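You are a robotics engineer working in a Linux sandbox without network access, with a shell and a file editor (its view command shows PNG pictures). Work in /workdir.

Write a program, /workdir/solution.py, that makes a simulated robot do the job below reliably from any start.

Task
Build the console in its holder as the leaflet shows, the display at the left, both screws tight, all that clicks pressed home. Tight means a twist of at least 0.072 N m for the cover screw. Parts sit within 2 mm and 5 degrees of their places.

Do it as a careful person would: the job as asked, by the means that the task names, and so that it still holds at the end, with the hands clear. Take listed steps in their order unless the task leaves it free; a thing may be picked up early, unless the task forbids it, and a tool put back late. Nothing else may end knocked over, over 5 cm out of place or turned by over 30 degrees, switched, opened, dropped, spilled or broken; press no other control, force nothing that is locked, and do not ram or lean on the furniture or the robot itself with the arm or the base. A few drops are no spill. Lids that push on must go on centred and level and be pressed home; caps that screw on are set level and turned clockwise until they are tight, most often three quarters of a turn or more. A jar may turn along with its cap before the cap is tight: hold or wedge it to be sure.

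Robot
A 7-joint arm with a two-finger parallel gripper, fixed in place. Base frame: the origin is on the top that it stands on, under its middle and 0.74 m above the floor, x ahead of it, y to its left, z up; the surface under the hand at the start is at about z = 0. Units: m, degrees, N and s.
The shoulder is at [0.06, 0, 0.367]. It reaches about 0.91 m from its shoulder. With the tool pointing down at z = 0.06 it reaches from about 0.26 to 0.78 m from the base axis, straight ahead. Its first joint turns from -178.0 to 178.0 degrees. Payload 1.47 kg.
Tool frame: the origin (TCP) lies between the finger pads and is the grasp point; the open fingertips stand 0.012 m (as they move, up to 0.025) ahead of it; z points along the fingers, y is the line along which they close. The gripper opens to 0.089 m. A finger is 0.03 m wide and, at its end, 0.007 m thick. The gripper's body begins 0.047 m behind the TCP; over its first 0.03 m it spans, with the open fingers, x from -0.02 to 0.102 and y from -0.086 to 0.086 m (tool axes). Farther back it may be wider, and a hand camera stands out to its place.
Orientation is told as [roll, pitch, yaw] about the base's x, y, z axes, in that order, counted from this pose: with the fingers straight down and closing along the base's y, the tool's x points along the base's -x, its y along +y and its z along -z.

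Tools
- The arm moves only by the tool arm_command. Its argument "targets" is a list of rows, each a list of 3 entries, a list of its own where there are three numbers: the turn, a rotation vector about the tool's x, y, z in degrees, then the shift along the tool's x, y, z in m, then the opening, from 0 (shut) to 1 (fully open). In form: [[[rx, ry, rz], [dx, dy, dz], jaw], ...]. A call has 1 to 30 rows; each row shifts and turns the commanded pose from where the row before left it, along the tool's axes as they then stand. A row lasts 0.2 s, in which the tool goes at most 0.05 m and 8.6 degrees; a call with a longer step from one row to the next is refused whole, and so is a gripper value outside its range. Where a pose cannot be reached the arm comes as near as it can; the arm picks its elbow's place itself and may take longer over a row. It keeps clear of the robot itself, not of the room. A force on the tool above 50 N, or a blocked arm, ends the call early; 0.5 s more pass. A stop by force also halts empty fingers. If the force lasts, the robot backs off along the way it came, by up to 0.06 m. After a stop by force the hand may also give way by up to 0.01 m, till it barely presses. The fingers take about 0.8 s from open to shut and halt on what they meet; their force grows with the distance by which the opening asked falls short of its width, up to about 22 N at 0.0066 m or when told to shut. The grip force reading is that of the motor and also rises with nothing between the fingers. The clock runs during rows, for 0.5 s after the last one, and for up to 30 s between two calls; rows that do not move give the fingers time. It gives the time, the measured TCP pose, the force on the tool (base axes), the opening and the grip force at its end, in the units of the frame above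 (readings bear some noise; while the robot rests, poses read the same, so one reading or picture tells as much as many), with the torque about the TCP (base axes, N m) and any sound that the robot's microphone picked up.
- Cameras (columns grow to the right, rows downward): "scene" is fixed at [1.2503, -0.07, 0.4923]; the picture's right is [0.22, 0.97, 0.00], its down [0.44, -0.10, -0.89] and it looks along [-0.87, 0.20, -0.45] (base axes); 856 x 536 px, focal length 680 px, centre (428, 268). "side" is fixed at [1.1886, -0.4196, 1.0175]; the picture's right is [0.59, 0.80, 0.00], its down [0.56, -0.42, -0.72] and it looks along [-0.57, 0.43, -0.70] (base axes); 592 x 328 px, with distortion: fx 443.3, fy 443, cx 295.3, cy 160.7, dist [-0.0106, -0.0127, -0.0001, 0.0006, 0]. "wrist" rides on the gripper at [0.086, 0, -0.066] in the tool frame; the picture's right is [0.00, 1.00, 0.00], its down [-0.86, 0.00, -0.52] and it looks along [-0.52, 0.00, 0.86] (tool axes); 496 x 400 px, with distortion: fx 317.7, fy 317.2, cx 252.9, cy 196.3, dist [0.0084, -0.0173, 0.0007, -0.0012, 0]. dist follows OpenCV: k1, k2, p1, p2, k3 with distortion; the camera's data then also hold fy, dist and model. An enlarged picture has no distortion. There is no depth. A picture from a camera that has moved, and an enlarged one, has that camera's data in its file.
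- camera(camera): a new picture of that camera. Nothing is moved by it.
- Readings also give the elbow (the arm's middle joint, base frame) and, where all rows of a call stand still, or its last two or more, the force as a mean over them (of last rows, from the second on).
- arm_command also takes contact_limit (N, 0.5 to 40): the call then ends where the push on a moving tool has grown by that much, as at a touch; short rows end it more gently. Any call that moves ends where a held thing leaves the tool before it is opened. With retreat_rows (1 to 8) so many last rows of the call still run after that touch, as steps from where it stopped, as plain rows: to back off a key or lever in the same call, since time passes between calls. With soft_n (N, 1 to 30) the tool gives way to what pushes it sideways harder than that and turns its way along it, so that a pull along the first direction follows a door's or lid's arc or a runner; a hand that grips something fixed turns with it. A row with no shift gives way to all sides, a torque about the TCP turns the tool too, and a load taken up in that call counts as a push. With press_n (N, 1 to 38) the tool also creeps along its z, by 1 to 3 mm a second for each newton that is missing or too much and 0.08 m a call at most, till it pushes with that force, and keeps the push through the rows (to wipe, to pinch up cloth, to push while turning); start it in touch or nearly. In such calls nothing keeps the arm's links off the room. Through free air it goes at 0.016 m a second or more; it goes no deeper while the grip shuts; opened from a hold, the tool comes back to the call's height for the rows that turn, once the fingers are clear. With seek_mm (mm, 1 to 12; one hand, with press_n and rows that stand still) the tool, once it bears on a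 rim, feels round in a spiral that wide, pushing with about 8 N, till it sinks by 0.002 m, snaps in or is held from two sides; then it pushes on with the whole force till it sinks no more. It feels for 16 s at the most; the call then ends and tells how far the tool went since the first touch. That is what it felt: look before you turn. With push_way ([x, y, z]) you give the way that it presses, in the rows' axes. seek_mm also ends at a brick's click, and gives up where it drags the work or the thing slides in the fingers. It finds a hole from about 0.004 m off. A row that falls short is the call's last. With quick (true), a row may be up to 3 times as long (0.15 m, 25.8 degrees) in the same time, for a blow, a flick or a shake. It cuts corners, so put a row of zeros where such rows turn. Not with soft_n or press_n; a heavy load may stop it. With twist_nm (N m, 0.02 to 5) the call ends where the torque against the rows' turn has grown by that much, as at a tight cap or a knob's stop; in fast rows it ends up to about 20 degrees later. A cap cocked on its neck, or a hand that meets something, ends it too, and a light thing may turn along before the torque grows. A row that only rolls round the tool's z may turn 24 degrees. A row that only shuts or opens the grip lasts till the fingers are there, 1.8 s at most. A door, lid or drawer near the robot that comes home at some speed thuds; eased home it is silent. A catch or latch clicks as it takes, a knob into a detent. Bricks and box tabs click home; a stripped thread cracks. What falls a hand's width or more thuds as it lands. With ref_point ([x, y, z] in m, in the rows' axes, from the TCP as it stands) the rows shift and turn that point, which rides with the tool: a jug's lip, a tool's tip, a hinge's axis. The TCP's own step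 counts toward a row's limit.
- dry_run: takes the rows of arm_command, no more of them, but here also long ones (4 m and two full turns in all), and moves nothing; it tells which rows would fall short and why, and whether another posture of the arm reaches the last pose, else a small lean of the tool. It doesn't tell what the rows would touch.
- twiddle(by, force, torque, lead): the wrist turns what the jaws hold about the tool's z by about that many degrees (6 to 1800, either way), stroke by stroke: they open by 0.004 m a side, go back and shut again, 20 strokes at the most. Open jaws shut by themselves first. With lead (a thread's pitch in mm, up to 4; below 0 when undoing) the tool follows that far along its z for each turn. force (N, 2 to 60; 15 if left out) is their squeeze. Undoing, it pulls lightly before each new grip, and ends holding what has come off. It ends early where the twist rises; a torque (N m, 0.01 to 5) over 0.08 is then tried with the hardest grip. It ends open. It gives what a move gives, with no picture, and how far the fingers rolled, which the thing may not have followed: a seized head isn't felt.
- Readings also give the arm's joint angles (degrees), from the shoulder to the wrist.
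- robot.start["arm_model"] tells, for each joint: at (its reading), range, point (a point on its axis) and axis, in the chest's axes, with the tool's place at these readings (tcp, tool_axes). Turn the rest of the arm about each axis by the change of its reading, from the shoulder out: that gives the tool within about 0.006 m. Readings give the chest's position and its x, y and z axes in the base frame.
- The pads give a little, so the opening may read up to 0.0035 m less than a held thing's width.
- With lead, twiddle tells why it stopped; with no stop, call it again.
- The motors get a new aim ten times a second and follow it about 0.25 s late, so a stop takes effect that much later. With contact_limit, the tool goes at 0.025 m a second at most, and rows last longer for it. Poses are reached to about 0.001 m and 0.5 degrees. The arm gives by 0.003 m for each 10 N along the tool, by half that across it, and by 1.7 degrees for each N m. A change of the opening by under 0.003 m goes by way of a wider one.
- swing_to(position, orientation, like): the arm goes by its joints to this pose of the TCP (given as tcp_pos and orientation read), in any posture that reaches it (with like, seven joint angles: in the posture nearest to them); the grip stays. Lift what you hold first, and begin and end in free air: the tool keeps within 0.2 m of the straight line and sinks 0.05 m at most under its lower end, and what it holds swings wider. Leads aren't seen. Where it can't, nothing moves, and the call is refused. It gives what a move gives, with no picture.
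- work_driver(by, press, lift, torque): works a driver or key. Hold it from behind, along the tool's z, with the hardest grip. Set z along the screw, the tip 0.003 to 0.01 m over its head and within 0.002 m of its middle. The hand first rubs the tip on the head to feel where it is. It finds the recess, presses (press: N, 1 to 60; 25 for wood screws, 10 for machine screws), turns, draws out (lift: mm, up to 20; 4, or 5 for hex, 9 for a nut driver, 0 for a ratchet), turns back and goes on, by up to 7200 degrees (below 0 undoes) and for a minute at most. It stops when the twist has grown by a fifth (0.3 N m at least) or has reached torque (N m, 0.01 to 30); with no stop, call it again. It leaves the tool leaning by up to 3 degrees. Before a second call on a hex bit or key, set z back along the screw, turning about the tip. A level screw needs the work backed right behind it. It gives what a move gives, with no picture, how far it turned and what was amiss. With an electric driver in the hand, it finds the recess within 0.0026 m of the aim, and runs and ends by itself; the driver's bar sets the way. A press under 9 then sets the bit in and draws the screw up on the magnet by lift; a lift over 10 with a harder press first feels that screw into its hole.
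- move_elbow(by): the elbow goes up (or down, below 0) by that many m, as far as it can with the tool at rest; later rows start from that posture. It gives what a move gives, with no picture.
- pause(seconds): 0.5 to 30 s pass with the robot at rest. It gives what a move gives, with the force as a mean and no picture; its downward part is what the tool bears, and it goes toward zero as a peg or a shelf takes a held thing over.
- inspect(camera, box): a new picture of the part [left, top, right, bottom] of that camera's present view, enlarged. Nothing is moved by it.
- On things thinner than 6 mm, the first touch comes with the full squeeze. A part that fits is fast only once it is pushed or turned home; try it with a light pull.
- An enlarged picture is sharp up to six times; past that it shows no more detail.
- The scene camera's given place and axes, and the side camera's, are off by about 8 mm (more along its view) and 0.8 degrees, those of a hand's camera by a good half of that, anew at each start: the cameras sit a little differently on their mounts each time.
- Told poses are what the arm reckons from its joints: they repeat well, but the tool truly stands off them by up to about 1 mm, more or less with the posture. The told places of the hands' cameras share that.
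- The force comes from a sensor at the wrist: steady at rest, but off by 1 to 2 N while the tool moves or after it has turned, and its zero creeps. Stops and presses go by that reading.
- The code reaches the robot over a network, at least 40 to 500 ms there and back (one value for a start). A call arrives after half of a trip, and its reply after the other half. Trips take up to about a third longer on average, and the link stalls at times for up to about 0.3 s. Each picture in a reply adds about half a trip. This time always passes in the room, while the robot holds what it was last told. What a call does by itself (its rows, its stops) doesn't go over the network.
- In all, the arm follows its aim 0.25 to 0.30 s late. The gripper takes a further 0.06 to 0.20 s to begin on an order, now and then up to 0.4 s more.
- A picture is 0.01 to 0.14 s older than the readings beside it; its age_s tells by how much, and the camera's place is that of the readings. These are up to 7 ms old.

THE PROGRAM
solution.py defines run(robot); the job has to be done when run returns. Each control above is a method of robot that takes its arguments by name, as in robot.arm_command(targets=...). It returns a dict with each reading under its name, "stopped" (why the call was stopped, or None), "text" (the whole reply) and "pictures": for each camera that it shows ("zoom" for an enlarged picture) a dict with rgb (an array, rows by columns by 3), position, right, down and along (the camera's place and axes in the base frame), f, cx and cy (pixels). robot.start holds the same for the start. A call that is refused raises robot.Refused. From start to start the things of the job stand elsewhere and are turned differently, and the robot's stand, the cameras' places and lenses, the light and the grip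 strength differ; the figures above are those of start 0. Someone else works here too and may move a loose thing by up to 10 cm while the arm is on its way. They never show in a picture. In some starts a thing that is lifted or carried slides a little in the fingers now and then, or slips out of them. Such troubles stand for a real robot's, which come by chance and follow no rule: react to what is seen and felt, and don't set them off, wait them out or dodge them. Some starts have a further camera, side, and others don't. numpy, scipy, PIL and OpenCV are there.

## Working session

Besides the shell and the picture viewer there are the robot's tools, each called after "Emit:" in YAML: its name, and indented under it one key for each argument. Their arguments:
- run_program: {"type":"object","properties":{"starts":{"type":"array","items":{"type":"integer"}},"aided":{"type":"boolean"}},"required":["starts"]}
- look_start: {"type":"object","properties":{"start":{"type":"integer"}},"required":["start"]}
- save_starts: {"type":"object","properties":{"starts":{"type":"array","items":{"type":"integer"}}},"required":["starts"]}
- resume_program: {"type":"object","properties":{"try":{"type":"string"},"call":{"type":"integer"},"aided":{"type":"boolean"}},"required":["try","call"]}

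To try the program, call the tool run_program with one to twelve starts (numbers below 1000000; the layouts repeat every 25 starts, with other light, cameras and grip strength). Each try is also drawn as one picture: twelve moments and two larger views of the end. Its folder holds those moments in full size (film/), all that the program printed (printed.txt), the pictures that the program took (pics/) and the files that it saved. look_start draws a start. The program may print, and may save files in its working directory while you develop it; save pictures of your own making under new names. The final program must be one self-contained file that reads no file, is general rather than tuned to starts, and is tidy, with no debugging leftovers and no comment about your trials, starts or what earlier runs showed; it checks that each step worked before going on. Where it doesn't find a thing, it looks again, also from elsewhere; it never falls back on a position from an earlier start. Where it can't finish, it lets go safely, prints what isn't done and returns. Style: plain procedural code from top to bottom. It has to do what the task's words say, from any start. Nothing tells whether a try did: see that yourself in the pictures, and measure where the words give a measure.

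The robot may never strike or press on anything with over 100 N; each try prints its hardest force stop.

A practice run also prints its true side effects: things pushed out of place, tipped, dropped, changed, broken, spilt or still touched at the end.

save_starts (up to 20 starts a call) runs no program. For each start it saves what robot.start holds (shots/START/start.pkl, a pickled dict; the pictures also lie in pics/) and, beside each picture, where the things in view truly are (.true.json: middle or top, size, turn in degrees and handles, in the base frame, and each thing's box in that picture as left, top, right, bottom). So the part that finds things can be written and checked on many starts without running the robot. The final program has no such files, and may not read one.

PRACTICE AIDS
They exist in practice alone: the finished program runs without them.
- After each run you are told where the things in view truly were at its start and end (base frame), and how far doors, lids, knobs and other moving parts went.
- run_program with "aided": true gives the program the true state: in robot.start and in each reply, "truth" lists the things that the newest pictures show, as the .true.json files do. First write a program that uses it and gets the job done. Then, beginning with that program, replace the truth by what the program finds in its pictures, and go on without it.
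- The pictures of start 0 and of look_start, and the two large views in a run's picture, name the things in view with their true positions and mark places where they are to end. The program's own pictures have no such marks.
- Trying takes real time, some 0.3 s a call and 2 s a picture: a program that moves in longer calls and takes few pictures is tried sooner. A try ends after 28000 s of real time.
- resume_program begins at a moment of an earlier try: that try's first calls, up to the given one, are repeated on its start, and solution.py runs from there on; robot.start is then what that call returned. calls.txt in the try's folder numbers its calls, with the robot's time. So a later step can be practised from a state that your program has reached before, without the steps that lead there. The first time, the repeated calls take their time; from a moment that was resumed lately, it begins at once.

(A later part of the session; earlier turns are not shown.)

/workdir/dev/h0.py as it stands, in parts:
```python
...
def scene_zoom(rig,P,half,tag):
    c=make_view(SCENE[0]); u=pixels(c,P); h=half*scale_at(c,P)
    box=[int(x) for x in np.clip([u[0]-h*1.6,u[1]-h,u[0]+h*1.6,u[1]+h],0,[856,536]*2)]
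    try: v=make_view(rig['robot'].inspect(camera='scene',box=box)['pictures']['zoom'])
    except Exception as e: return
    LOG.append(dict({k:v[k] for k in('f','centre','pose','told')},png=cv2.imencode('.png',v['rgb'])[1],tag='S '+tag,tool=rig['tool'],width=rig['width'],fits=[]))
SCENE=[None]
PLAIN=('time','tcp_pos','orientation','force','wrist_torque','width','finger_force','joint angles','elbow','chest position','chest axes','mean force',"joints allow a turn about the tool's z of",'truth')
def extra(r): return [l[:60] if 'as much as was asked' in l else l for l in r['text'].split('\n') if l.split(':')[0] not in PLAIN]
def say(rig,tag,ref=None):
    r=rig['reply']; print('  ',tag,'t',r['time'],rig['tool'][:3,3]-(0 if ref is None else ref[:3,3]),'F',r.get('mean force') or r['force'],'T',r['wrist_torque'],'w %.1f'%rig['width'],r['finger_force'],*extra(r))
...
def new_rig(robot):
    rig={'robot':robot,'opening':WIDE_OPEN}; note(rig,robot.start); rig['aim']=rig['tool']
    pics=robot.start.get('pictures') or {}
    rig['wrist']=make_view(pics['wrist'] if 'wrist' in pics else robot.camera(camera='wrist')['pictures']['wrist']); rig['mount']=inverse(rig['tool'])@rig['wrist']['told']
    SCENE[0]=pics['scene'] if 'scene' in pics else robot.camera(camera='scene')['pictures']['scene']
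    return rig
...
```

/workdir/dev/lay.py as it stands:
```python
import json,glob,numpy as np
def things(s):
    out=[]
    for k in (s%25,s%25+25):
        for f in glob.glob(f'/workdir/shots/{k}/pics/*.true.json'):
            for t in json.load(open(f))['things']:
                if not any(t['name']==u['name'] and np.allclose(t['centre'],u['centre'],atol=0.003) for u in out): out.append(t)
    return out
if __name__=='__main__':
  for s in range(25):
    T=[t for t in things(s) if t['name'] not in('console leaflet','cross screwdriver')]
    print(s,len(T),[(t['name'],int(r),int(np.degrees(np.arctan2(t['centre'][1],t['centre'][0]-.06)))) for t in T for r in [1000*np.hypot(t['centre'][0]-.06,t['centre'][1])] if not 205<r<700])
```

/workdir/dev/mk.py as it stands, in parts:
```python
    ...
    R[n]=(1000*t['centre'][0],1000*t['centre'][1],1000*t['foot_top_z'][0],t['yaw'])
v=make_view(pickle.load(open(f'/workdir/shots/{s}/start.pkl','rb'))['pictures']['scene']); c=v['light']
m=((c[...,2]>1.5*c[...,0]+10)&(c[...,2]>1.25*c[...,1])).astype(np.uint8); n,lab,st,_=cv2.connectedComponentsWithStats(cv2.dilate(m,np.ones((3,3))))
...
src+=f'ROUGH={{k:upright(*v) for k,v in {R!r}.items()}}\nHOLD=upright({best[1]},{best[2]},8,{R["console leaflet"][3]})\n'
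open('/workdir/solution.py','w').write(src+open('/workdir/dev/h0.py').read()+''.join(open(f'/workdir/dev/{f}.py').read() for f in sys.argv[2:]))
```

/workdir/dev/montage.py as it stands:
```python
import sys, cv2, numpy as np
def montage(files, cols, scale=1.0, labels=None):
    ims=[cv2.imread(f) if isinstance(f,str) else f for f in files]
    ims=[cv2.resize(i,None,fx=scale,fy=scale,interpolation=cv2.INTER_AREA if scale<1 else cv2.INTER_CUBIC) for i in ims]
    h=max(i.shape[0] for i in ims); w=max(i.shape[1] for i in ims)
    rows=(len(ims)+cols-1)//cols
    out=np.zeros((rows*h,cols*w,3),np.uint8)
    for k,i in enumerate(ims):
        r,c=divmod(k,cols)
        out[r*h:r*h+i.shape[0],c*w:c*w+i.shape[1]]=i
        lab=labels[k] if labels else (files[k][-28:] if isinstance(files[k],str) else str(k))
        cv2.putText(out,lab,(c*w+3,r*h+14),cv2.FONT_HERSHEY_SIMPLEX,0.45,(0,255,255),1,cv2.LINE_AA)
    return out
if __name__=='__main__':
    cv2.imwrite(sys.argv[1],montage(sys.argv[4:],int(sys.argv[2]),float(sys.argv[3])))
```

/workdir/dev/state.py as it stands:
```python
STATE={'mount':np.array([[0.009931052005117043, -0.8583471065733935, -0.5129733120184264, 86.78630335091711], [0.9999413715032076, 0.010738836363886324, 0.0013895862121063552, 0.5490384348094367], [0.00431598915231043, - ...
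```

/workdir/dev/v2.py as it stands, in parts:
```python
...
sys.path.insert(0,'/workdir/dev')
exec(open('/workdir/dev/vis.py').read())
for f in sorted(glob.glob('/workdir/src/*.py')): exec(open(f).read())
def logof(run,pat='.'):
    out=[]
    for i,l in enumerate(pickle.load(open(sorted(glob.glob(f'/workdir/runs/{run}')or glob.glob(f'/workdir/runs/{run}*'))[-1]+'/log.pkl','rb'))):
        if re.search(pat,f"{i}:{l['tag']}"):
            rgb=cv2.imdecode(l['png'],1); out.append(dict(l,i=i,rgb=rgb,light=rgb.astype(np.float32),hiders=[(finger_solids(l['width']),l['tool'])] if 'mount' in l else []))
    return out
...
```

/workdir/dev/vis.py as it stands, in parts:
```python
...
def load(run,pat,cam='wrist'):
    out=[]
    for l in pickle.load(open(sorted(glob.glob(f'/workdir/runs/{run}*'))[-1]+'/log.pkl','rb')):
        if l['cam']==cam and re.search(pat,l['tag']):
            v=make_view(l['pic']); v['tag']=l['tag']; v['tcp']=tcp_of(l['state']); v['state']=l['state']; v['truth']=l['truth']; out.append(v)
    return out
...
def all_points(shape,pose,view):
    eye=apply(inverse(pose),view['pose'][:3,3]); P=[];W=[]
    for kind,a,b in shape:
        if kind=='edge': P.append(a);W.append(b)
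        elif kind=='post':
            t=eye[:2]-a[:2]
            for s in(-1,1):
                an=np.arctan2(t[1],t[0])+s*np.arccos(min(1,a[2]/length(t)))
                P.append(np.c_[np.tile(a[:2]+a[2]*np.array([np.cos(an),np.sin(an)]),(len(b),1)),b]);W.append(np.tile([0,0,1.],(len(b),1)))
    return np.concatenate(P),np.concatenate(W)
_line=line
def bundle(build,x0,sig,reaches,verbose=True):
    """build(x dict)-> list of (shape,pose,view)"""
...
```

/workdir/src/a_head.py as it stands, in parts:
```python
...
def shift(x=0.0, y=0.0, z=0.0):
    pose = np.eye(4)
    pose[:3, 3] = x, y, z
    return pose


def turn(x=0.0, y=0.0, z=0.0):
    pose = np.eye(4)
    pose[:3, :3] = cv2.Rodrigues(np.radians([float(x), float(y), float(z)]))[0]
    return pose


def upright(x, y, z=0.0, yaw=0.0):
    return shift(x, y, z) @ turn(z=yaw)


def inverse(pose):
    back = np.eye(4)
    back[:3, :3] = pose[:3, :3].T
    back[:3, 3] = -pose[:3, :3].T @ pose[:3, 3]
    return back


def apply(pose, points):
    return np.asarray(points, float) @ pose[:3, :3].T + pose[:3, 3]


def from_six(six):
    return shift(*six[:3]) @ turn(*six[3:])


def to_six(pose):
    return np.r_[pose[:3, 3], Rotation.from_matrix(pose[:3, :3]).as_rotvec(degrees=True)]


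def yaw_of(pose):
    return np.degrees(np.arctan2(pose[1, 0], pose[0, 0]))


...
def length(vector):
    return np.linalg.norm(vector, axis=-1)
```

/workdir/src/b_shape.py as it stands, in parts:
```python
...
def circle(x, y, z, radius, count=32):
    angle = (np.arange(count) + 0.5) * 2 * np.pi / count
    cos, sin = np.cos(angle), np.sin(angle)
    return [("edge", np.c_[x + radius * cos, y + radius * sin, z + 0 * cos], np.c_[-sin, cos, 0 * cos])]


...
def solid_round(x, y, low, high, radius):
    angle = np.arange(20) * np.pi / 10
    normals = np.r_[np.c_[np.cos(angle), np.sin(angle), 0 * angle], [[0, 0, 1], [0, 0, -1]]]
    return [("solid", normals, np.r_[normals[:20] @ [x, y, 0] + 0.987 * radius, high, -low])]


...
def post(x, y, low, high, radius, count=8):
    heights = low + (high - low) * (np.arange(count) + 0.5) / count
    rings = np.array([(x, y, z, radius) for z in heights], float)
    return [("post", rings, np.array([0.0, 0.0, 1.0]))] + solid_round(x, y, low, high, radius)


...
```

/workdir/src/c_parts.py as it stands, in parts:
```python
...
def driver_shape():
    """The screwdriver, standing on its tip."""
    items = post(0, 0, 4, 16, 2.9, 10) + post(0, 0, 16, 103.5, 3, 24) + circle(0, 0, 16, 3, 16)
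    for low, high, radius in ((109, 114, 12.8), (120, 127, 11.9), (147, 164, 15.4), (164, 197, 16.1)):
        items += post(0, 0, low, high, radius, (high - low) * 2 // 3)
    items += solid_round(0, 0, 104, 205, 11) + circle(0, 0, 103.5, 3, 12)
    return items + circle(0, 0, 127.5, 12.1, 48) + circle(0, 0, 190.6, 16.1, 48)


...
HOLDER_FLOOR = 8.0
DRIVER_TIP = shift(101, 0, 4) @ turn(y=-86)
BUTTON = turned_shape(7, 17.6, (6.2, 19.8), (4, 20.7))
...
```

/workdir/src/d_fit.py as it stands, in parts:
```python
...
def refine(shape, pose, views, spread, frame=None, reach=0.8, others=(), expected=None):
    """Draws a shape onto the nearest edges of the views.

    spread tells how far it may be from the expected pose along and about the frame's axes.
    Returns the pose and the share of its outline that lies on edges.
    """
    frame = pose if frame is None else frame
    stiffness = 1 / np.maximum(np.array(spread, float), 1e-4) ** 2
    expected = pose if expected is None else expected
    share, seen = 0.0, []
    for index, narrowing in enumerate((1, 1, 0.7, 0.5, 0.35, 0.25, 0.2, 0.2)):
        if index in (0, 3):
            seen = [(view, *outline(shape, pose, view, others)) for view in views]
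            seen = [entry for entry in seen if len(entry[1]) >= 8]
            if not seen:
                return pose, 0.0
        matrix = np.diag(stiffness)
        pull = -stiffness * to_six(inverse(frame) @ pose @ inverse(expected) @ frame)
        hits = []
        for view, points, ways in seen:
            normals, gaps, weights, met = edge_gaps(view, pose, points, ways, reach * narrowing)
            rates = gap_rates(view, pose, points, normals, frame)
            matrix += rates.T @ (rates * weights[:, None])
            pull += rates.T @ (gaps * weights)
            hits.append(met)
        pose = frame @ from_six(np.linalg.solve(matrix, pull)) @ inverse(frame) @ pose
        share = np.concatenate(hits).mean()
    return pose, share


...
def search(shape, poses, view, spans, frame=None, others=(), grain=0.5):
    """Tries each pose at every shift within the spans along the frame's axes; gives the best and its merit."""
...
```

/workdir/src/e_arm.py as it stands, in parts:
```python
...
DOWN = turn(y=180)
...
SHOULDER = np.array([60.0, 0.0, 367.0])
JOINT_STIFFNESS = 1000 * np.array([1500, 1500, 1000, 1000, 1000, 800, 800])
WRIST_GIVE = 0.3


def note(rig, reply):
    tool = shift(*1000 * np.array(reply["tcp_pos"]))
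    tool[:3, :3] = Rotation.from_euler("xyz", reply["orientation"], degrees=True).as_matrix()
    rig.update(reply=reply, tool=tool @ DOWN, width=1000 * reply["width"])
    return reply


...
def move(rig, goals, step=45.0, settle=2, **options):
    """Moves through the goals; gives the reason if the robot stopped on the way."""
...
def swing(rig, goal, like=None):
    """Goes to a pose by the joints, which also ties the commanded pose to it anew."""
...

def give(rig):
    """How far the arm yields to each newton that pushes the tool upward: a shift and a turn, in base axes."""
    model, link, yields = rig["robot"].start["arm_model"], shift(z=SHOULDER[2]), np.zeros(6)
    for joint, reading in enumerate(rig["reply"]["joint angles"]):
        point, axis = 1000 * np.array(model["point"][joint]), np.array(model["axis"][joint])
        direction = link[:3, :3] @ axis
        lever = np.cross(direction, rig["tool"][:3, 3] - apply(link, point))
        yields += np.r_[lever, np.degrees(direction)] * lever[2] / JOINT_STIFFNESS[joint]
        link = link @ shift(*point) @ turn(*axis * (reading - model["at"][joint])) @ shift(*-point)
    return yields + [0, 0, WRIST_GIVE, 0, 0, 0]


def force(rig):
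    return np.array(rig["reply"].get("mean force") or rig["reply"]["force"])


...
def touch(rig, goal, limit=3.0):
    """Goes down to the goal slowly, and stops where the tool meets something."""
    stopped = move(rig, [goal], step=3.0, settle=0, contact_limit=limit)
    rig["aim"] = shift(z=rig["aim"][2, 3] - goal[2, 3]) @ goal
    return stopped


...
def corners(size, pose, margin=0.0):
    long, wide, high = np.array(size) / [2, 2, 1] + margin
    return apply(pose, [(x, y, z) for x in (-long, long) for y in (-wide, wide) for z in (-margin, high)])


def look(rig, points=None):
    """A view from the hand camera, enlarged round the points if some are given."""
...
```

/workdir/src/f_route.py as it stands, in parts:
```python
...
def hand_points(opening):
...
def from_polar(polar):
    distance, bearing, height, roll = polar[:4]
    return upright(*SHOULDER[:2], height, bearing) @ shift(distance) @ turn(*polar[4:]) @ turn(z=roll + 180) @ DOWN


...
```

Emit:
resume_program:
  try: "011_start12"
  call: 284

```text
start 12: the program ran to its end; ended at 397 s after 35 calls; force stops 0; side effects: cs driver is still touched; picture: runs/018_start12/film.png
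truly, at the start (base frame, m): console shell middle [0.265, 0.412, 0.013], turned 1.0 degrees; display board middle [0.313, 0.076, 0.008], turned -65.0 degrees; key board middle [-0.031, 0.256, 0.017], turned -104.0 degrees; console cover middle [0.586, 0.377, 0.013], turned 3.0 degrees; green button middle [0.668, 0.206, 0.011], turned -65.0 degrees; yellow button middle [0.477, 0.085, 0.011], turned -32.0 degrees; red button middle [0.494, 0.173, 0.011], turned -150.0 degrees; cover screw middle [0.525, 0.137, 0.009], turned 84.0 degrees; cover screw middle [0.616, 0.148, 0.009], turned -4.0 degrees; beeper middle [0.12, 0.35, 0.008], turned 32.0 degrees; display window middle [0.199, 0.277, 0.005], turned -102.0 degrees; speed knob middle [0.442, 0.127, 0.008], turned -131.0 degrees; safety tag middle [0.61, 0.215, 0.012], turned -148.0 degrees; console leaflet middle [0.349, 0.61, 0.133], turned 1.0 degrees
truly, at the end (base frame, m): console shell middle [0.419, 0.25, 0.021], turned 0.0 degrees; display board middle [0.351, 0.249, 0.023], turned 0.0 degrees; key board middle [0.455, 0.249, 0.032], turned 0.0 degrees; console cover middle [0.419, 0.249, 0.03], turned 0.0 degrees; green button middle [0.419, 0.249, 0.033], turned -90.0 degrees; yellow button middle [0.411, 0.085, 0.011], turned -65.0 degrees; red button middle [0.461, 0.249, 0.033], turned -165.0 degrees; cover screw middle [0.295, 0.25, 0.037], turned 75.0 degrees; cover screw middle [0.543, 0.25, 0.037], turned -15.0 degrees; display window middle [0.199, 0.277, 0.005], turned -102.0 degrees; speed knob middle [0.442, 0.127, 0.008], turned -131.0 degrees; safety tag middle [0.61, 0.215, 0.012], turned -148.0 degrees; cross screwdriver middle [0.452, 0.372, 0.066], turned -4.0 degrees; console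 leaflet middle [0.349, 0.61, 0.133], turned 1.0 degrees
True [774.13  37.31  30.42 -30.31 -16.15 -27.62]
   route 4 True None [52.7, 66.8, -18.4, 71.0, -12.5, 19.3, 53.3] [ 0.35 -0.39 -0.24]
before [-0.04  0.35  0.   -0.    0.   -0.44] 0.85
   shut t 363.4 [ 0.62 -0.07 -0.32] F [-0.32, 0.1, 0.68] T [0.02, -0.01, 0.01] w 6.1 26.9
shut [ 0.22  0.01  0.   -0.    0.    0.2 ] 0.73
   up t 365.7 [ 0.92 -0.27 39.08] F [-0.06, -0.02, -0.75] T [0.01, 0.05, 0.01] w 6.1 26.9
up [-0.23  0.02 -0.   -0.   -0.   -0.05] 0.77
   route 7 True None [6.6, 68.6, 42.3, 73.3, -19.6, 74.1, -129.8] [0.44 0.35 0.1 ]
over [-0.3   0.46 -0.   -0.   -0.    0.37] 0.86
   over t 372.9 [ 0.44  0.35 25.1 ] F [0.6, 0.15, -1.19] T [0.01, -0.01, 0.03] w 6.1 27.3
   down t 375.9 [0.54 0.75 2.4 ] F [0.2, -0.1, -0.7] T [0.0, -0.02, 0.0] w 6.1 27.7 stopped in row 9: the force on the tool changed by as much a
set [ 0.97  0.2  -0.   -0.    0.    0.19] 0.50
[494.53  49.49  17.   -54.31 -47.1  -33.84] -7.389891557752382
   route 7 True None [87.5, 40.5, -20.8, 124.9, -88.7, 42.6, 160.5] [0.27 0.91 0.3 ]
steep [-0.15  0.25  0.   -0.   -0.    0.06] 0.48
   low t 392.0 [0.1  1.42 8.7 ] F [-0.5, -0.2, 1.0] T [0.03, 0.01, 0.02] w 50.0 0.2 stopped in row 10: the force on the tool changed by as much 
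   shut t 394.0 [0.2  1.62 9.6 ] F [-0.65, -0.33, 2.52] T [-0.03, 0.01, 0.0] w 33.6 26.9
shut [ 0.51 -0.39  0.    0.   -0.   -0.3 ] 0.43
   up t 396.7 [ 0.8   0.92 59.6 ] F [-0.03, -0.08, -0.84] T [0.02, 0.04, 0.04] w 33.6 27.5
up [ 0.14 -0.22  0.    0.    0.   -0.01] 0.45
[[0.5343377098007726, -0.002327117212107477, 0.8452678844072965, 15.164598658832944], [-0.0014043309551474432, -0.9999972741506983, -0.0018653540628435726, 1.6072670819950758], [0.8452699212319592, -0.0001903068375492176, -0.5343395213194231, 73.76293764393762], [0.0, 0.0, 0.0, 1.0]]
```

```bash
cd /workdir && python dev/v2.py 018 . 4 .9
```

```text
16
```

View /workdir/view/m1.jpg

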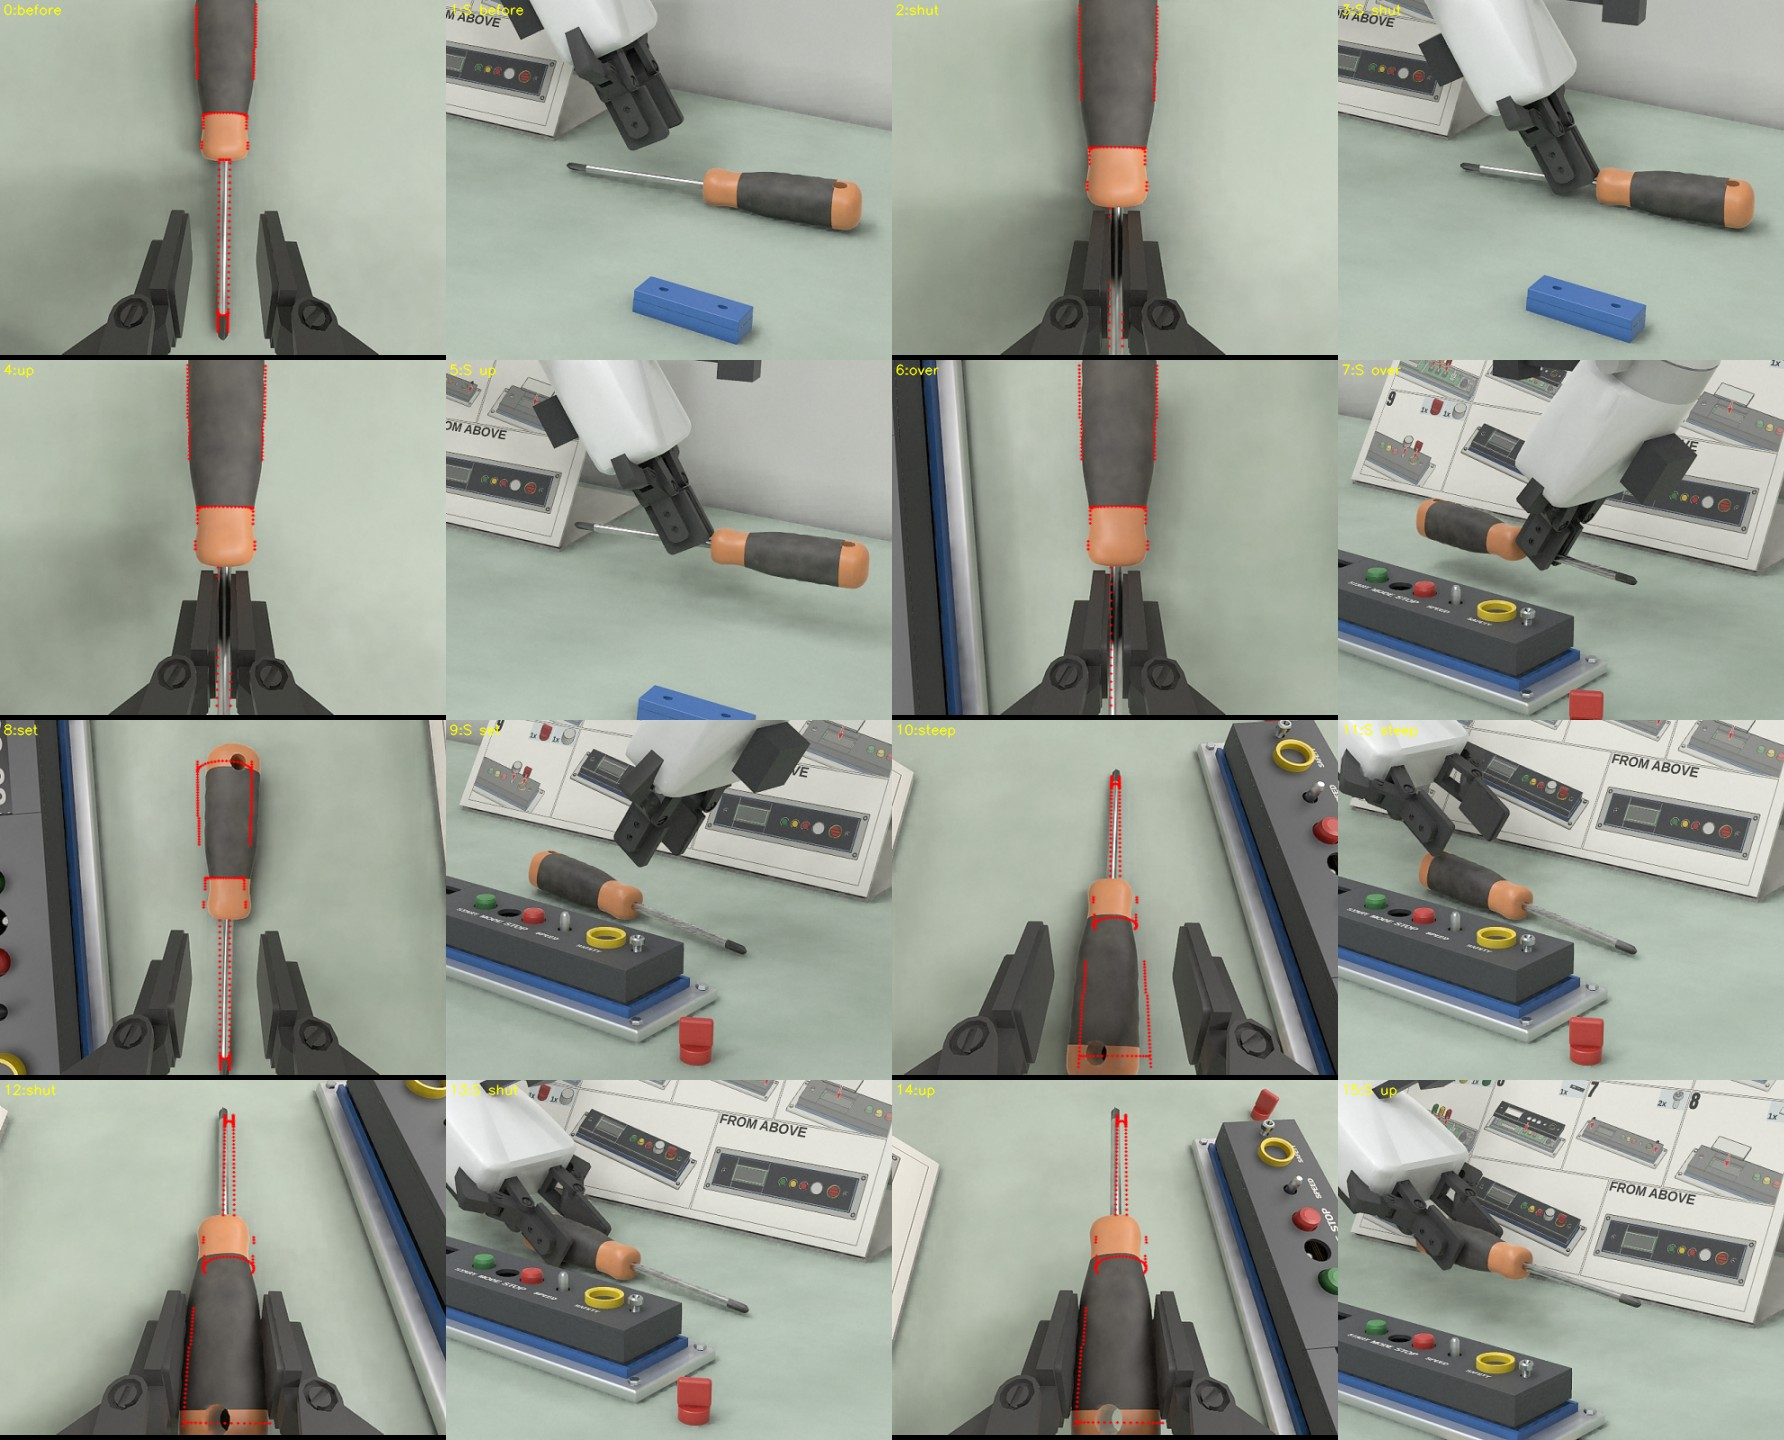

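```bash
cd /workdir && python - <<'E'
import pickle
for s in (12,0):
  st=pickle.load(open(f'shots/{s}/start.pkl','rb')); print(st['arm_model'],st['chest position'],st['chest axes'])
s=open('dev/vis.py').read()
a=s.index("            t=eye[:2]-a[:2]"); b=s.index("    return np.concatenate(P),np.concatenate(W)")
s=s[:a]+'''            ac=np.cross(b,eye-a[0,:3]); c=np.minimum(1,a[:,3:]/length(ac))
            for s in(-1,1): P.append(a[:,:3]+c*(c*np.cross(ac,b)+s*np.sqrt(1-c*c)*ac)); W.append(np.tile(b,(len(a),1)))
'''+s[b:]
open('dev/vis.py','w').write(s)
E
cat > dev/t12.py <<'E'
exec(open('dev/v2.py').read())
V=logof('016')+logof('015')+logof('018','^0:'); D=upright(702,472,0,187)
def sh(p):
    it=post(0,0,6,16,p['rt'],10)+post(0,0,16,p['root'],p['rs'],24)+circle(0,0,16,p['rs'],24)
    for lo,hi,r in((109,114,p['r1']),(120,127,p['r2']),(147,164,p['r3']),(164,197,p['r4'])): it+=post(0,0,lo,hi,r,(hi-lo)*2//3)
    return it+solid_round(0,0,104,205,11)+circle(0,0,p['root'],p['rs'],12)+circle(0,0,p['c1'],p['rc1'],48)+circle(0,0,p['c2'],p['rc2'],48)
def build(p): S=sh(p); T=D@shift(p['x'],p['y'],p['z'])@turn(z=p['yaw'])@turn(y=p['pitch']); return [(S,T,v) for v in V]
p=bundle(build,dict(x=101,y=-.5,z=4,yaw=0,pitch=-86,rt=2.9,rs=3,root=103.5,r1=12.8,r2=11.9,r3=15.4,r4=16.1,c1=127.5,c2=190.6,rc1=12.1,rc2=16.1),{'*':2},[2,1.5,1,.7,.5])
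print(apply(inverse(build(p)[0][1]),[601.29,460.22,3.52]))
E
python dev/t12.py
```

```text
{'at': [72.17, -4.58, 6.14, 129.75, 0.63, 54.74, -102.0], 'range': [[-175.0, 175.0], [-116.0, 118.0], [-175.0, 175.0], [-3.0, 181.0], [-175.0, 175.0], [-95.0, 178.0], [-175.0, 175.0]], 'point': [[0.06, 0.0, 0.0], [0.06, 0.0, 0.0], [0.0528, -0.0223, 0.2921], [0.0634, 0.029, 0.2963], [0.1304, 0.3466, 0.1622], [0.1304, 0.3466, 0.1622], [0.1463, 0.421, 0.0653]], 'axis': [[0.0, 0.0, 1.0], [-0.952, 0.3062, 0.0], [-0.0244, -0.076, 0.9968], [-0.9792, 0.2029, -0.0085], [0.1706, 0.7992, -0.5764], [-0.9779, 0.2091, 0.0005], [-0.0002, 0.0011, -1.0]], 'slides': [False, False, False, False, False, False, False], 'tcp': [0.1462, 0.4212, -0.0845], 'tool_axes': [[-1.0, 0.0013, 0.0002], [0.0013, 1.0, 0.0011], [-0.0002, 0.0011, -1.0]]} [0.0, 0.0, 0.367] [[1.0, 0.0004, 0.0], [-0.0004, 1.0, 0.0], [0.0, 0.0, 1.0]]
{'at': [-48.76, -10.81, 25.43, 133.18, 5.56, 56.69, 153.29], 'range': [[-175.0, 175.0], [-116.0, 118.0], [-175.0, 175.0], [-3.0, 181.0], [-175.0, 175.0], [-95.0, 178.0], [-175.0, 175.0]], 'point': [[0.06, 0.0, 0.0], [0.06, 0.0, 0.0], [0.0238, 0.0413, 0.2878], [0.0714, 0.0212, 0.2967], [0.3682, -0.1202, 0.1733], [0.3682, -0.1202, 0.1733], [0.4362, -0.1544, 0.0763]], 'axis': [[0.0, 0.0, 1.0], [0.7519, 0.6592, 0.0], [-0.1237, 0.1411, 0.9822], [0.401, 0.9125, -0.0806], [0.7465, -0.3765, -0.5487], [0.4506, 0.8927, 0.0005], [0.0007, 0.0002, -1.0]], 'slides': [False, False, False, False, False, False, False], 'tcp': [0.4363, -0.1544, -0.0735], 'tool_axes': [[-1.0, 0.0013, -0.0007], [0.0013, 1.0, 0.0002], [0.0007, 0.0002, -1.0]]} [0.0001, -0.0001, 0.367] [[1.0, 0.0004, 0.0], [-0.0004, 1.0, 0.0], [0.0, 0.0, 1.0]]
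rms 0.264 inl 0.72 x=101.29 y=-0.84 z=3.35 yaw=-0.35 pitch=-85.78 rt=3.00 rs=2.96 root=103.29 r1=13.33 r2=12.41 r3=15.92 r4=16.10 c1=127.90 c2=189.49 rc1=12.18 rc2=16.03
[ 0.17  0.26 -0.09]
```

```bash
cd /workdir && python - <<'E'
s=open('src/c_parts.py').read()
s=s.replace("((109, 114, 12.8), (120, 127, 11.9), (147, 164, 15.4), (164, 197, 16.1))","((109, 114, 13.2), (120, 127, 12.3), (148, 164, 15.9), (164, 196, 16.1))").replace("circle(0, 0, 127.5, 12.1, 48) + circle(0, 0, 190.6, 16.1, 48)","circle(0, 0, 127.9, 12.3, 48) + circle(0, 0, 189.5, 16.1, 48)").replace("post(0, 0, 4, 16, 2.9, 10) + post(0, 0, 16, 103.5, 3, 24)","post(0, 0, 5, 16, 3, 10) + post(0, 0, 16, 103.3, 3, 24)").replace("circle(0, 0, 103.5, 3, 12)","circle(0, 0, 103.3, 3, 12)").replace("shift(101, 0, 4) @ turn(y=-86)","shift(101, 0, 3.4) @ turn(y=-85.8)")
open('src/c_parts.py','w').write(s)
s=open('src/e_arm.py').read()
a=s.index('def give(rig)'); b=s.index('def force(rig)')
s=s[:a]+'''def arm_at(rig, angles):
    """A point on each joint's axis, the axes, and the tool's pose, at these joint angles."""
    model, link, points, axes = rig["model"], shift(z=SHOULDER[2]), [], []
    for point, axis, angle in zip(1000 * np.array(model["point"]), np.array(model["axis"]), angles - np.array(model["at"])):
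        points.append(apply(link, point))
        axes.append(link[:3, :3] @ axis)
        step = turn(*axis * angle)
        step[:3, 3] = point - step[:3, :3] @ point
        link = link @ step
    tool = shift(*1000 * np.array(model["tcp"]))
    tool[:3, :3] = np.transpose(model["tool_axes"])
    return np.array(points), np.array(axes), link @ tool


def posture(rig, goal, seed):
    """Joint angles near the seed that put the tool at the goal with the elbow up, or None."""
    angles, (low, high) = np.array(seed, float), np.transpose(rig["model"]["range"])
    for index in range(22):
        points, axes, tool = arm_at(rig, angles)
        error = np.r_[(goal - tool)[:3, 3] / 300, cv2.Rodrigues(goal[:3, :3] @ tool[:3, :3].T)[0][:, 0]]
        rates = np.c_[np.cross(axes, tool[:3, 3] - points) / 300, axes].T
        wish = (np.clip(angles, low + 25, high - 25) - angles - angles * [0, 0, 0.6, 0, 0.1, 0, 0]) * (index < 16)
        change = wish + rates.T @ np.linalg.solve(rates @ rates.T + 1e-4 * np.eye(6), np.degrees(error) - rates @ wish)
        angles += change * min(1, 30 / np.abs(change).max(initial=1e-9))
    return angles if length(error) < 0.003 and np.all((angles > low + 4) & (angles < high - 4)) else None


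def postures(rig, goal):
    """The different postures that put the tool at the goal, the easiest first."""
    wrist = apply(goal, (0, 0, -247)) - SHOULDER
    bearing, found = np.degrees(np.arctan2(wrist[1], wrist[0])), []
    for forearm, bend in ((0, 30), (70, 40), (-70, 40), (50, -40), (-50, -40)):
        seed = np.array([bearing, length(wrist[:2]) / 10 - 10, 0, 190 - length(wrist[:2]) / 7, forearm, bend, 0])
        seed[6] = yaw_of(inverse(arm_at(rig, seed)[2]) @ goal)
        angles = posture(rig, goal, seed)
        if angles is not None and all(np.abs(angles - other).max() > 20 for other in found):
            found.append(angles)
        if found and abs(goal[2, 2]) > 0.99:
            break
    return sorted(found, key=strain)


def strain(angles):
    return (angles[2] / 60) ** 2 + (angles[4] / 120) ** 2 + (angles[6] / 150) ** 4


def give(rig):
    """How far the arm yields to each newton that pushes the tool upward: a shift and a turn, in base axes."""
    points, axes, tool = arm_at(rig, rig["reply"]["joint angles"])
    levers = np.cross(axes, tool[:3, 3] - points)
    return levers[:, 2] / JOINT_STIFFNESS @ np.c_[levers, np.degrees(axes)] + [0, 0, WRIST_GIVE, 0, 0, 0]


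'''+s[b:]
open('src/e_arm.py','w').write(s)
s=open('dev/h0.py').read()
s=s.replace("rig['aim']=rig['tool']\n","rig['aim']=rig['tool']; rig['model']=robot.start['arm_model']\n",1)
open('dev/h0.py','w').write(s)
E
cat > dev/t13.py <<'E'
exec(open('dev/v2.py').read())
st=pickle.load(open('shots/12/start.pkl','rb')); rig={'model':st['arm_model']}; note(rig,st)
print(to_six(inverse(rig['tool'])@arm_at(rig,st['joint angles'])[2]))
for s in range(6):
    st=pickle.load(open(f'shots/{s}/start.pkl','rb')); r2={'model':st['arm_model']}; note(r2,st); print(st['orientation'],to_six(inverse(r2['tool'])@arm_at(r2,st['joint angles'])[2]),to_six(inverse(r2['tool'])@arm_at(rig,st['joint angles'])[2]))
for p in([494.53,49.49,17,-54.31,-47.1,-33.84],[774.13,37.31,30.42,-30.31,-16.15,-27.62],[450,0,50,120,0,0],[450,0,50,178,0,0],[700,0,30,100,0,0],[200,0,30,0,0,0],[130,0,30,0,0,30],[130,0,30,170,0,40],[600,0,25,0,0,-58]):
    t=time.time(); print(p,np.round(postures(rig,from_polar(p))),round(time.time()-t,3))
for x,yaw in((270,180),(560,0)):
    G=upright(x,370,0,yaw)@DOWN@turn(y=-42)@shift(z=-170); print(G[:3,3],G[:3,0],np.round(postures(rig,G)),apply(G,hand_points(33))[:,2].min())
E
python dev/t13.py
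```

```text
[-0.46  0.49 -0.65 -0.07 -0.03 -0.03]
[0.0, 0.0, -0.1] [ 0.4  -0.58  0.1  -0.07 -0.03  0.08] [ 0.47 -0.54  0.01 -0.06 -0.02  0.08]
[0.1, -0.1, -0.2] [-0.51  0.19 -0.54 -0.05 -0.    0.01] [-0.4   0.18 -0.53 -0.04 -0.    0.01]
[0.0, 0.0, 0.0] [-0.42 -0.08 -0.41 -0.04 -0.02  0.03] [-0.37 -0.05 -0.42 -0.04 -0.02  0.04]
[0.0, -0.1, -0.1] [-0.44  0.53  0.2  -0.03 -0.01 -0.06] [-0.4   0.56  0.11 -0.03 -0.01 -0.07]
[-0.1, 0.0, 0.1] [ 0.71  0.28  0.61 -0.12  0.07  0.06] [ 0.69  0.3   0.52 -0.13  0.08  0.06]
[0.0, 0.0, 0.0] [-0.21 -0.07  0.04  0.04  0.02  0.04] [-0.19 -0.12  0.11  0.06  0.03  0.04]
[494.53, 49.49, 17, -54.31, -47.1, -33.84] [[ 87.  71.  -8. 102.  95. -51.  -9.]
 [ 87.  50. -20. 120. -91.  42. 167.]] 0.025
[774.13, 37.31, 30.42, -30.31, -16.15, -27.62] [[ 44.  75.  -9.  58. -26.  23.  59.]] 0.024
[450, 0, 50, 120, 0, 0] [[  -0.   30.    0.  132.   -0.   19. -120.]] 0.005
[450, 0, 50, 178, 0, 0] [[ -17.   31.   15.  131.  -22.   21. -162.]] 0.005
[700, 0, 30, 100, 0, 0] [[  -0.   73.    0.   50.    0.   56. -100.]] 0.005
[200, 0, 30, 0, 0, 0] [[ 31.  21. -10. 161. 117.   4. -96.]] 0.01
[130, 0, 30, 0, 0, 30] [[   0.   18.    0.  167.    0.   25.   -0.]
 [ -22.   46.   28.  139.  147.  -35. -144.]
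 [  22.   46.  -28.  139. -147.  -35.  144.]] 0.023
[130, 0, 30, 170, 0, 40] [[ -16.   25.   12.  158.  -11.   38. -162.]
 [  23.   55.  -28.  130. -150.  -46.  -22.]
 [ -23.   55.   28.  130.  150.  -46.   42.]] 0.024
[600, 0, 25, 0, 0, -58] [[  0.  66.  -0. 117.   0. -61.  -0.]] 0.023
[383.75 370.   126.33] [ 0.74 -0.   -0.67] [[36. 46.  2. 87. 23. 83. 28.]] 96.94586943044152
[446.25 370.   126.33] [-0.74  0.   -0.67] [[  55.   26.   -5.  125.  -91.   29.  -46.]
 [  61.   43.    7.  112.   94.  -42.  141.]
 [ 112.   52.  -54.  133.   29.   -2. -132.]] 96.94586943044152
```

```bash
cd /workdir && python - <<'E'
s=open('src/e_arm.py').read()
s=s.replace("np.clip(angles, low + 25, high - 25)","np.clip(angles, low + JOINT_ROOM, high - JOINT_ROOM)").replace("WRIST_GIVE = 0.3\n","JOINT_ROOM = np.array([25, 8, 25, 5, 25, 10, 25])\nWRIST_GIVE = 0.3\n")
open('src/e_arm.py','w').write(s)
E
tail -1 runs/018*/calls.txt; cp dev/p2.py dev/p2a.py; sed -i '/^def job/,$d' dev/p2.py; cat >> dev/p2.py <<'E'
STANDING=driver_shape()
def in_hand(rig,tip,tag,span=3):
    T=rig['tool']@tip; TAG[0]=tag
    V=[look(rig,corners((33,33,206),T,8)),look(rig,corners((20+6*span,20,40),T,10))]
    best=(T,0)
    for a in np.arange(-span,span+.1,.75):
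        P=rig['tool']@turn(y=a)@tip; P=search(STANDING,[P],V[0],(3,3,3),P)[0]
        for r in(2,.8): P,sh=refine(STANDING,P,V,(2,1,2,1,2,.01),frame=P@shift(z=165),reach=r)
        best=max(best,(P,sh),key=lambda b:b[1])
    for v in V: v['log']['fits']=[('driver',best[0]@inverse(DRIVER_TIP))]
    tip=inverse(rig['tool'])@best[0]; print(tag,'tip',tip[:3,3],'grip',apply(tip,[0,0,165]),'world z %.1f share %.2f'%(best[0][2,3],best[1])); scene_zoom(rig,apply(T,[0,0,100]),150,tag)
    return tip
def job(rig):
    rig.update(STATE); rig['opening']=0
    held=np.array([[0.5343377098007726, -0.002327117212107477, 0.8452678844072965, 15.164598658832944], [-0.0014043309551474432, -0.9999972741506983, -0.0018653540628435726, 0], [0.8452699212319592, -0.0001903068375492176, -0.5343395213194231, 73.76293764393762], [0.0, 0.0, 0.0, 1.0]])
    tip=in_hand(rig,held@DRIVER_TIP,'first',1.5)
    move(rig,[shift(z=170)@rig['aim']])
    E=upright(270,370,0,180)@DOWN@turn(y=-42); L=length(tip[:3,3]); a0=np.degrees(np.arctan2(tip[0,3],tip[2,3]))
    at=lambda a:E@shift(*-apply(turn(y=a),[0,0,L]))
    G=shift(z=80)@at(a0); q=postures(rig,G)[0]; print(q,swing(rig,G,q),rig['reply']['joint angles']); say(rig,'swung',G)
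    move(rig,[shift(z=12)@at(a0)]); say(rig,'above',at(a0)); touch(rig,shift(z=-6)@at(a0),2); say(rig,'touch',at(a0))
    for a in np.linspace(a0,5,6)[1:]:
        move(rig,[shift(z=-1)@at(a)],step=6); say(rig,'%.0f'%a,at(a))
    tip=in_hand(rig,turn(y=5-a0)@tip,'five')
    for k in range(2):
        a=np.degrees(np.arctan2(tip[0,3],tip[2,3])); G=rig['aim']@shift(tip[0,3],0,tip[2,3]-length(tip[:3,3])); move(rig,[G],step=5); say(rig,'more',G)
        tip=in_hand(rig,turn(y=-a)@tip,'zero',1.5)
    move(rig,[shift(z=60)@rig['aim']]); G=upright(400,370,260,180)@DOWN; move(rig,[G]); say(rig,'upright',G); tip=in_hand(rig,tip,'upright',1.5); print(tip.tolist())
E
python dev/mk.py 12 p1 state p2 >/dev/null
```

```text
319 397.0 s inspect
```

Emit:
resume_program:
  try: "018_start12"
  call: 319

```text
start 12: the program ran to its end; ended at 426 s after 30 calls; force stops 0; side effects: cs driver is still touched; picture: runs/019_start12/film.png
truly, at the start (base frame, m): console shell middle [0.265, 0.412, 0.013], turned 1.0 degrees; display board middle [0.313, 0.076, 0.008], turned -65.0 degrees; key board middle [-0.031, 0.256, 0.017], turned -104.0 degrees; console cover middle [0.586, 0.377, 0.013], turned 3.0 degrees; green button middle [0.668, 0.206, 0.011], turned -65.0 degrees; yellow button middle [0.477, 0.085, 0.011], turned -32.0 degrees; red button middle [0.494, 0.173, 0.011], turned -150.0 degrees; cover screw middle [0.525, 0.137, 0.009], turned 84.0 degrees; cover screw middle [0.616, 0.148, 0.009], turned -4.0 degrees; beeper middle [0.12, 0.35, 0.008], turned 32.0 degrees; display window middle [0.199, 0.277, 0.005], turned -102.0 degrees; speed knob middle [0.442, 0.127, 0.008], turned -131.0 degrees; safety tag middle [0.61, 0.215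, 0.012], turned -148.0 degrees; console leaflet middle [0.349, 0.61, 0.133], turned 1.0 degrees
truly, at the end (base frame, m): console shell middle [0.419, 0.25, 0.021], turned 0.0 degrees; display board middle [0.351, 0.249, 0.023], turned 0.0 degrees; key board middle [0.455, 0.249, 0.032], turned 0.0 degrees; console cover middle [0.419, 0.249, 0.03], turned 0.0 degrees; green button middle [0.419, 0.249, 0.033], turned -90.0 degrees; yellow button middle [0.411, 0.085, 0.011], turned -65.0 degrees; red button middle [0.461, 0.249, 0.033], turned -165.0 degrees; cover screw middle [0.295, 0.25, 0.037], turned 75.0 degrees; cover screw middle [0.543, 0.25, 0.037], turned -15.0 degrees; display window middle [0.199, 0.277, 0.005], turned -102.0 degrees; speed knob middle [0.442, 0.127, 0.008], turned -131.0 degrees; safety tag middle [0.61, 0.215, 0.012], turned -148.0 degrees; cross screwdriver middle [0.401, 0.37, 0.187], turned -5.0 degrees; console leaflet middle [0.349, 0.61, 0.133], turned 1.0 degrees
first tip [ 74.21  -2.78 159.07] grip [-4.04 -0.25 13.82] world z 54.9 share 0.94
[39.77 26.21  1.46 98.75 25.55 89.12 32.92] None [40.4, 26.1, 0.8, 98.9, 25.8, 89.1, 32.5]
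   swung t 403.8 [-0.3   0.1  -0.09] F [-0.2, 0.3, -0.9] T [-0.03, -0.09, 0.05] w 33.2 27.3
   above t 405.2 [ 0.    0.2  11.51] F [0.21, 0.64, -1.21] T [-0.07, -0.12, 0.07] w 33.2 26.5
   touch t 407.3 [ 0.    0.2  -0.99] F [0.0, -0.2, 0.2] T [0.0, -0.01, 0.0] w 33.2 26.9 stopped in row 7: the force on the tool changed by as much a
   21 t 409.0 [0.21 0.4  0.5 ] F [-0.24, -0.28, 3.58] T [0.03, 0.31, -0.02] w 33.2 27.1
   17 t 410.6 [ 1.33 -0.5   0.79] F [-0.03, -0.16, 3.76] T [0.03, 0.24, -0.02] w 33.2 25.6
   13 t 412.3 [ 1.5  -0.2   1.46] F [0.92, -0.15, 4.74] T [0.02, 0.26, -0.02] w 32.8 25.6
   9 t 413.9 [ 1.79 -0.2   1.27] F [1.19, -0.2, 3.6] T [0.01, 0.16, 0.0] w 32.3 24.5
   5 t 415.6 [1.75 0.1  1.7 ] F [0.82, 0.41, 3.83] T [0.1, 0.3, -0.07] w 31.5 23.4
five tip [ 16.85  -1.89 175.08] grip [-2.33  0.2  11.21] world z 1.3 share 0.79
   more t 418.6 [ 0.38 -0.2   1.17] F [0.51, 0.29, 2.33] T [0.05, 0.24, -0.04] w 31.5 22.7
zero tip [ -1.77  -0.31 177.61] grip [-3.2  -0.03 12.62] world z -0.5 share 0.82
   more t 420.8 [0.09 0.   0.07] F [0.57, -0.08, 1.29] T [0.0, 0.14, -0.01] w 31.5 23.4
zero tip [ -1.61  -0.3  176.01] grip [-0.26  0.01 10.99] world z 0.5 share 0.84
   upright t 425.4 [-0.2 -0.3  0.3] F [0.04, -0.36, -0.94] T [0.04, 0.01, -0.01] w 31.5 23.0
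upright tip [ -3.45  -1.25 186.43] grip [-2.18  0.11 13.04] world z 73.9 share 0.39
[[1.038082354723894, 0.0020278689153773346, 0.0076999850110194565, -3.4501232416528183], [-0.005929430198416651, -1.0397858050116529, 0.008277537128869089, -1.2522856625695908], [0.008218944612706322, 0.017425692423846208, -1.0508793341001061, 186.43480087067437], [0.0, 0.0, 0.0, 1.0]]
```

```bash
cd /workdir && head -8 runs/019*/printed.txt; python dev/v2.py 019 . 6 .65
```

```text
first tip [ 74.21  -2.78 159.07] grip [-4.04 -0.25 13.82] world z 54.9 share 0.94
[39.77 26.21  1.46 98.75 25.55 89.12 32.92] None [40.4, 26.1, 0.8, 98.9, 25.8, 89.1, 32.5]
   swung t 403.8 [-0.3   0.1  -0.09] F [-0.2, 0.3, -0.9] T [-0.03, -0.09, 0.05] w 33.2 27.3
   above t 405.2 [ 0.    0.2  11.51] F [0.21, 0.64, -1.21] T [-0.07, -0.12, 0.07] w 33.2 26.5
   touch t 407.3 [ 0.    0.2  -0.99] F [0.0, -0.2, 0.2] T [0.0, -0.01, 0.0] w 33.2 26.9 stopped in row 7: the force on the tool changed by as much a
   21 t 409.0 [0.21 0.4  0.5 ] F [-0.24, -0.28, 3.58] T [0.03, 0.31, -0.02] w 33.2 27.1
   17 t 410.6 [ 1.33 -0.5   0.79] F [-0.03, -0.16, 3.76] T [0.03, 0.24, -0.02] w 33.2 25.6
   13 t 412.3 [ 1.5  -0.2   1.46] F [0.92, -0.15, 4.74] T [0.02, 0.26, -0.02] w 32.8 25.6
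15
```

View /workdir/view/m1.jpg

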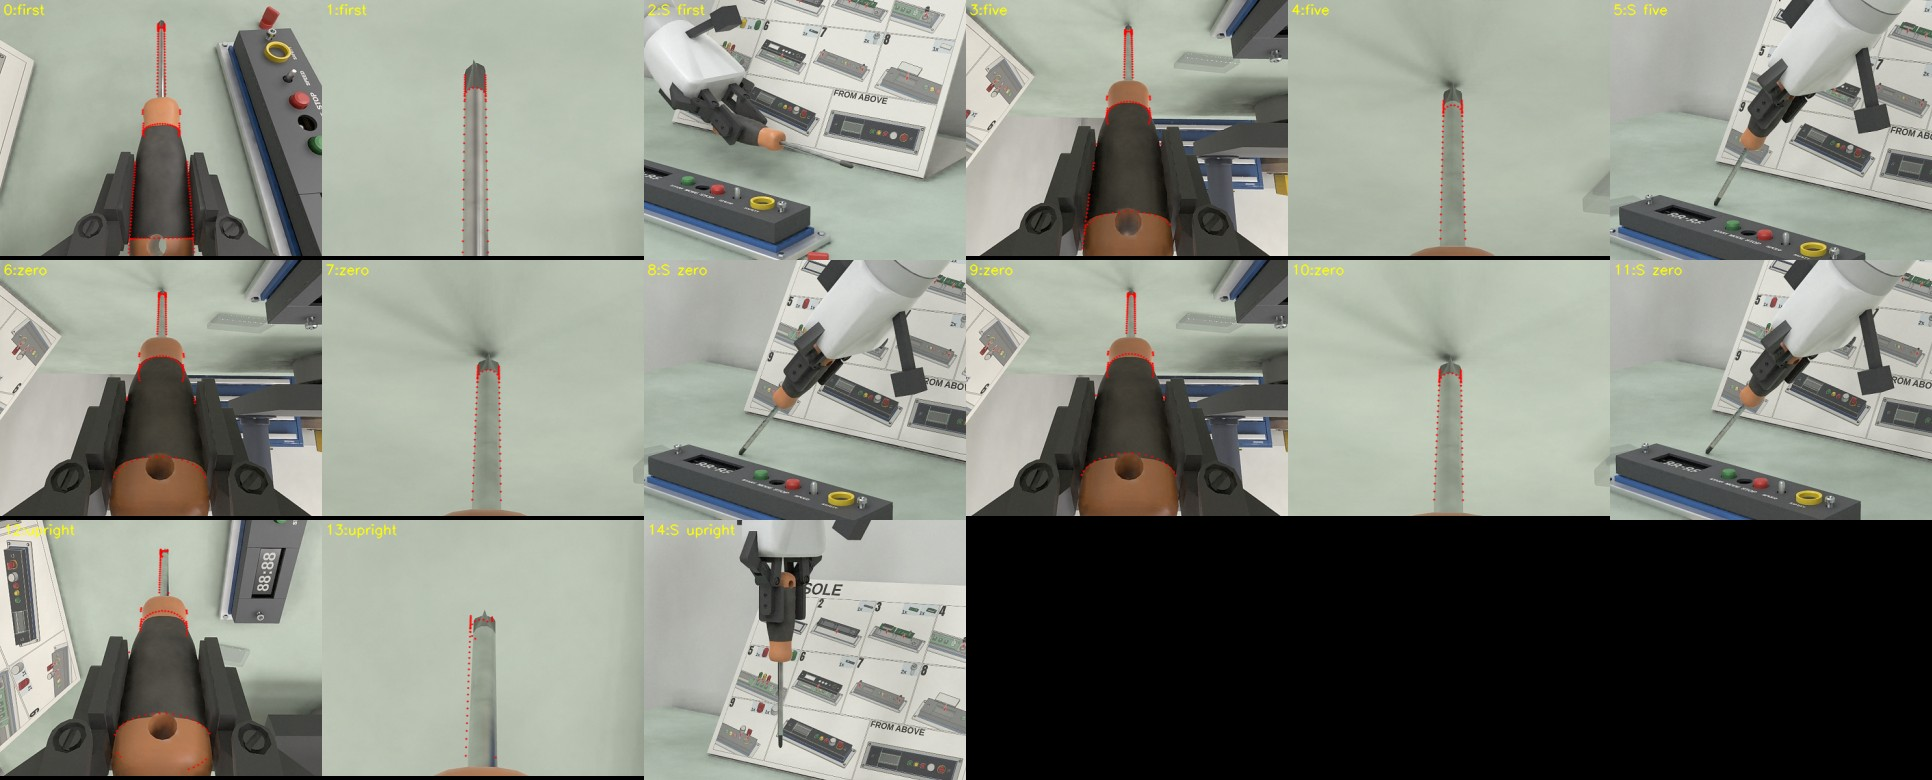

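```bash
cd /workdir && python - <<'E'
s=open('src/d_fit.py').read()
s=s.replace("        share = np.concatenate(hits).mean()\n    return pose, share","        share = np.concatenate(hits).mean()\n    return from_six(to_six(pose)), share")
open('src/d_fit.py','w').write(s)
E
tail -1 runs/019*/calls.txt; cp dev/p2.py dev/p2b.py; sed -i '/^def job/,$d' dev/p2.py; cat >> dev/p2.py <<'E'
def job(rig):
    rig.update(STATE); rig['opening']=0
    tip=in_hand(rig,shift(-1.8,-.3,177)@turn(x=180),'first',1.5)
    for name in('left screw','right screw'):
        P=rig['built'][name]; G=upright(*P[:2,3],P[2,3]+18+6,200)@DOWN@shift(*-tip[:3,3])
        move(rig,[shift(z=30)@rig['aim'],shift(z=30)@G]); swing(rig,shift(z=10)@G); move(rig,[G]); say(rig,name,G); print(rig['reply']['joint angles']); TAG[0]=name
        look(rig,corners((9,9,20),shift(z=10)@P,8)); scene_zoom(rig,P[:3,3]+[0,0,15],20,name)
        for i in range(4):
            r=note(rig,rig['robot'].work_driver(by=2400,press=8,lift=4,torque=0.11)); rig['aim']=rig['tool']; say(rig,'work',G); print(r['joint angles'],r['orientation'],[k for k in r if k not in PLAIN])
            look(rig,corners((9,9,20),shift(z=10)@P,8)); scene_zoom(rig,P[:3,3]+[0,0,15],20,name)
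            if r['stopped']: break
        move(rig,[shift(z=20)@rig['tool']],step=8); tip=in_hand(rig,tip,'after',1.5)
E
python dev/mk.py 12 p1 state p2 >/dev/null
```

```text
349 426.2 s inspect
```

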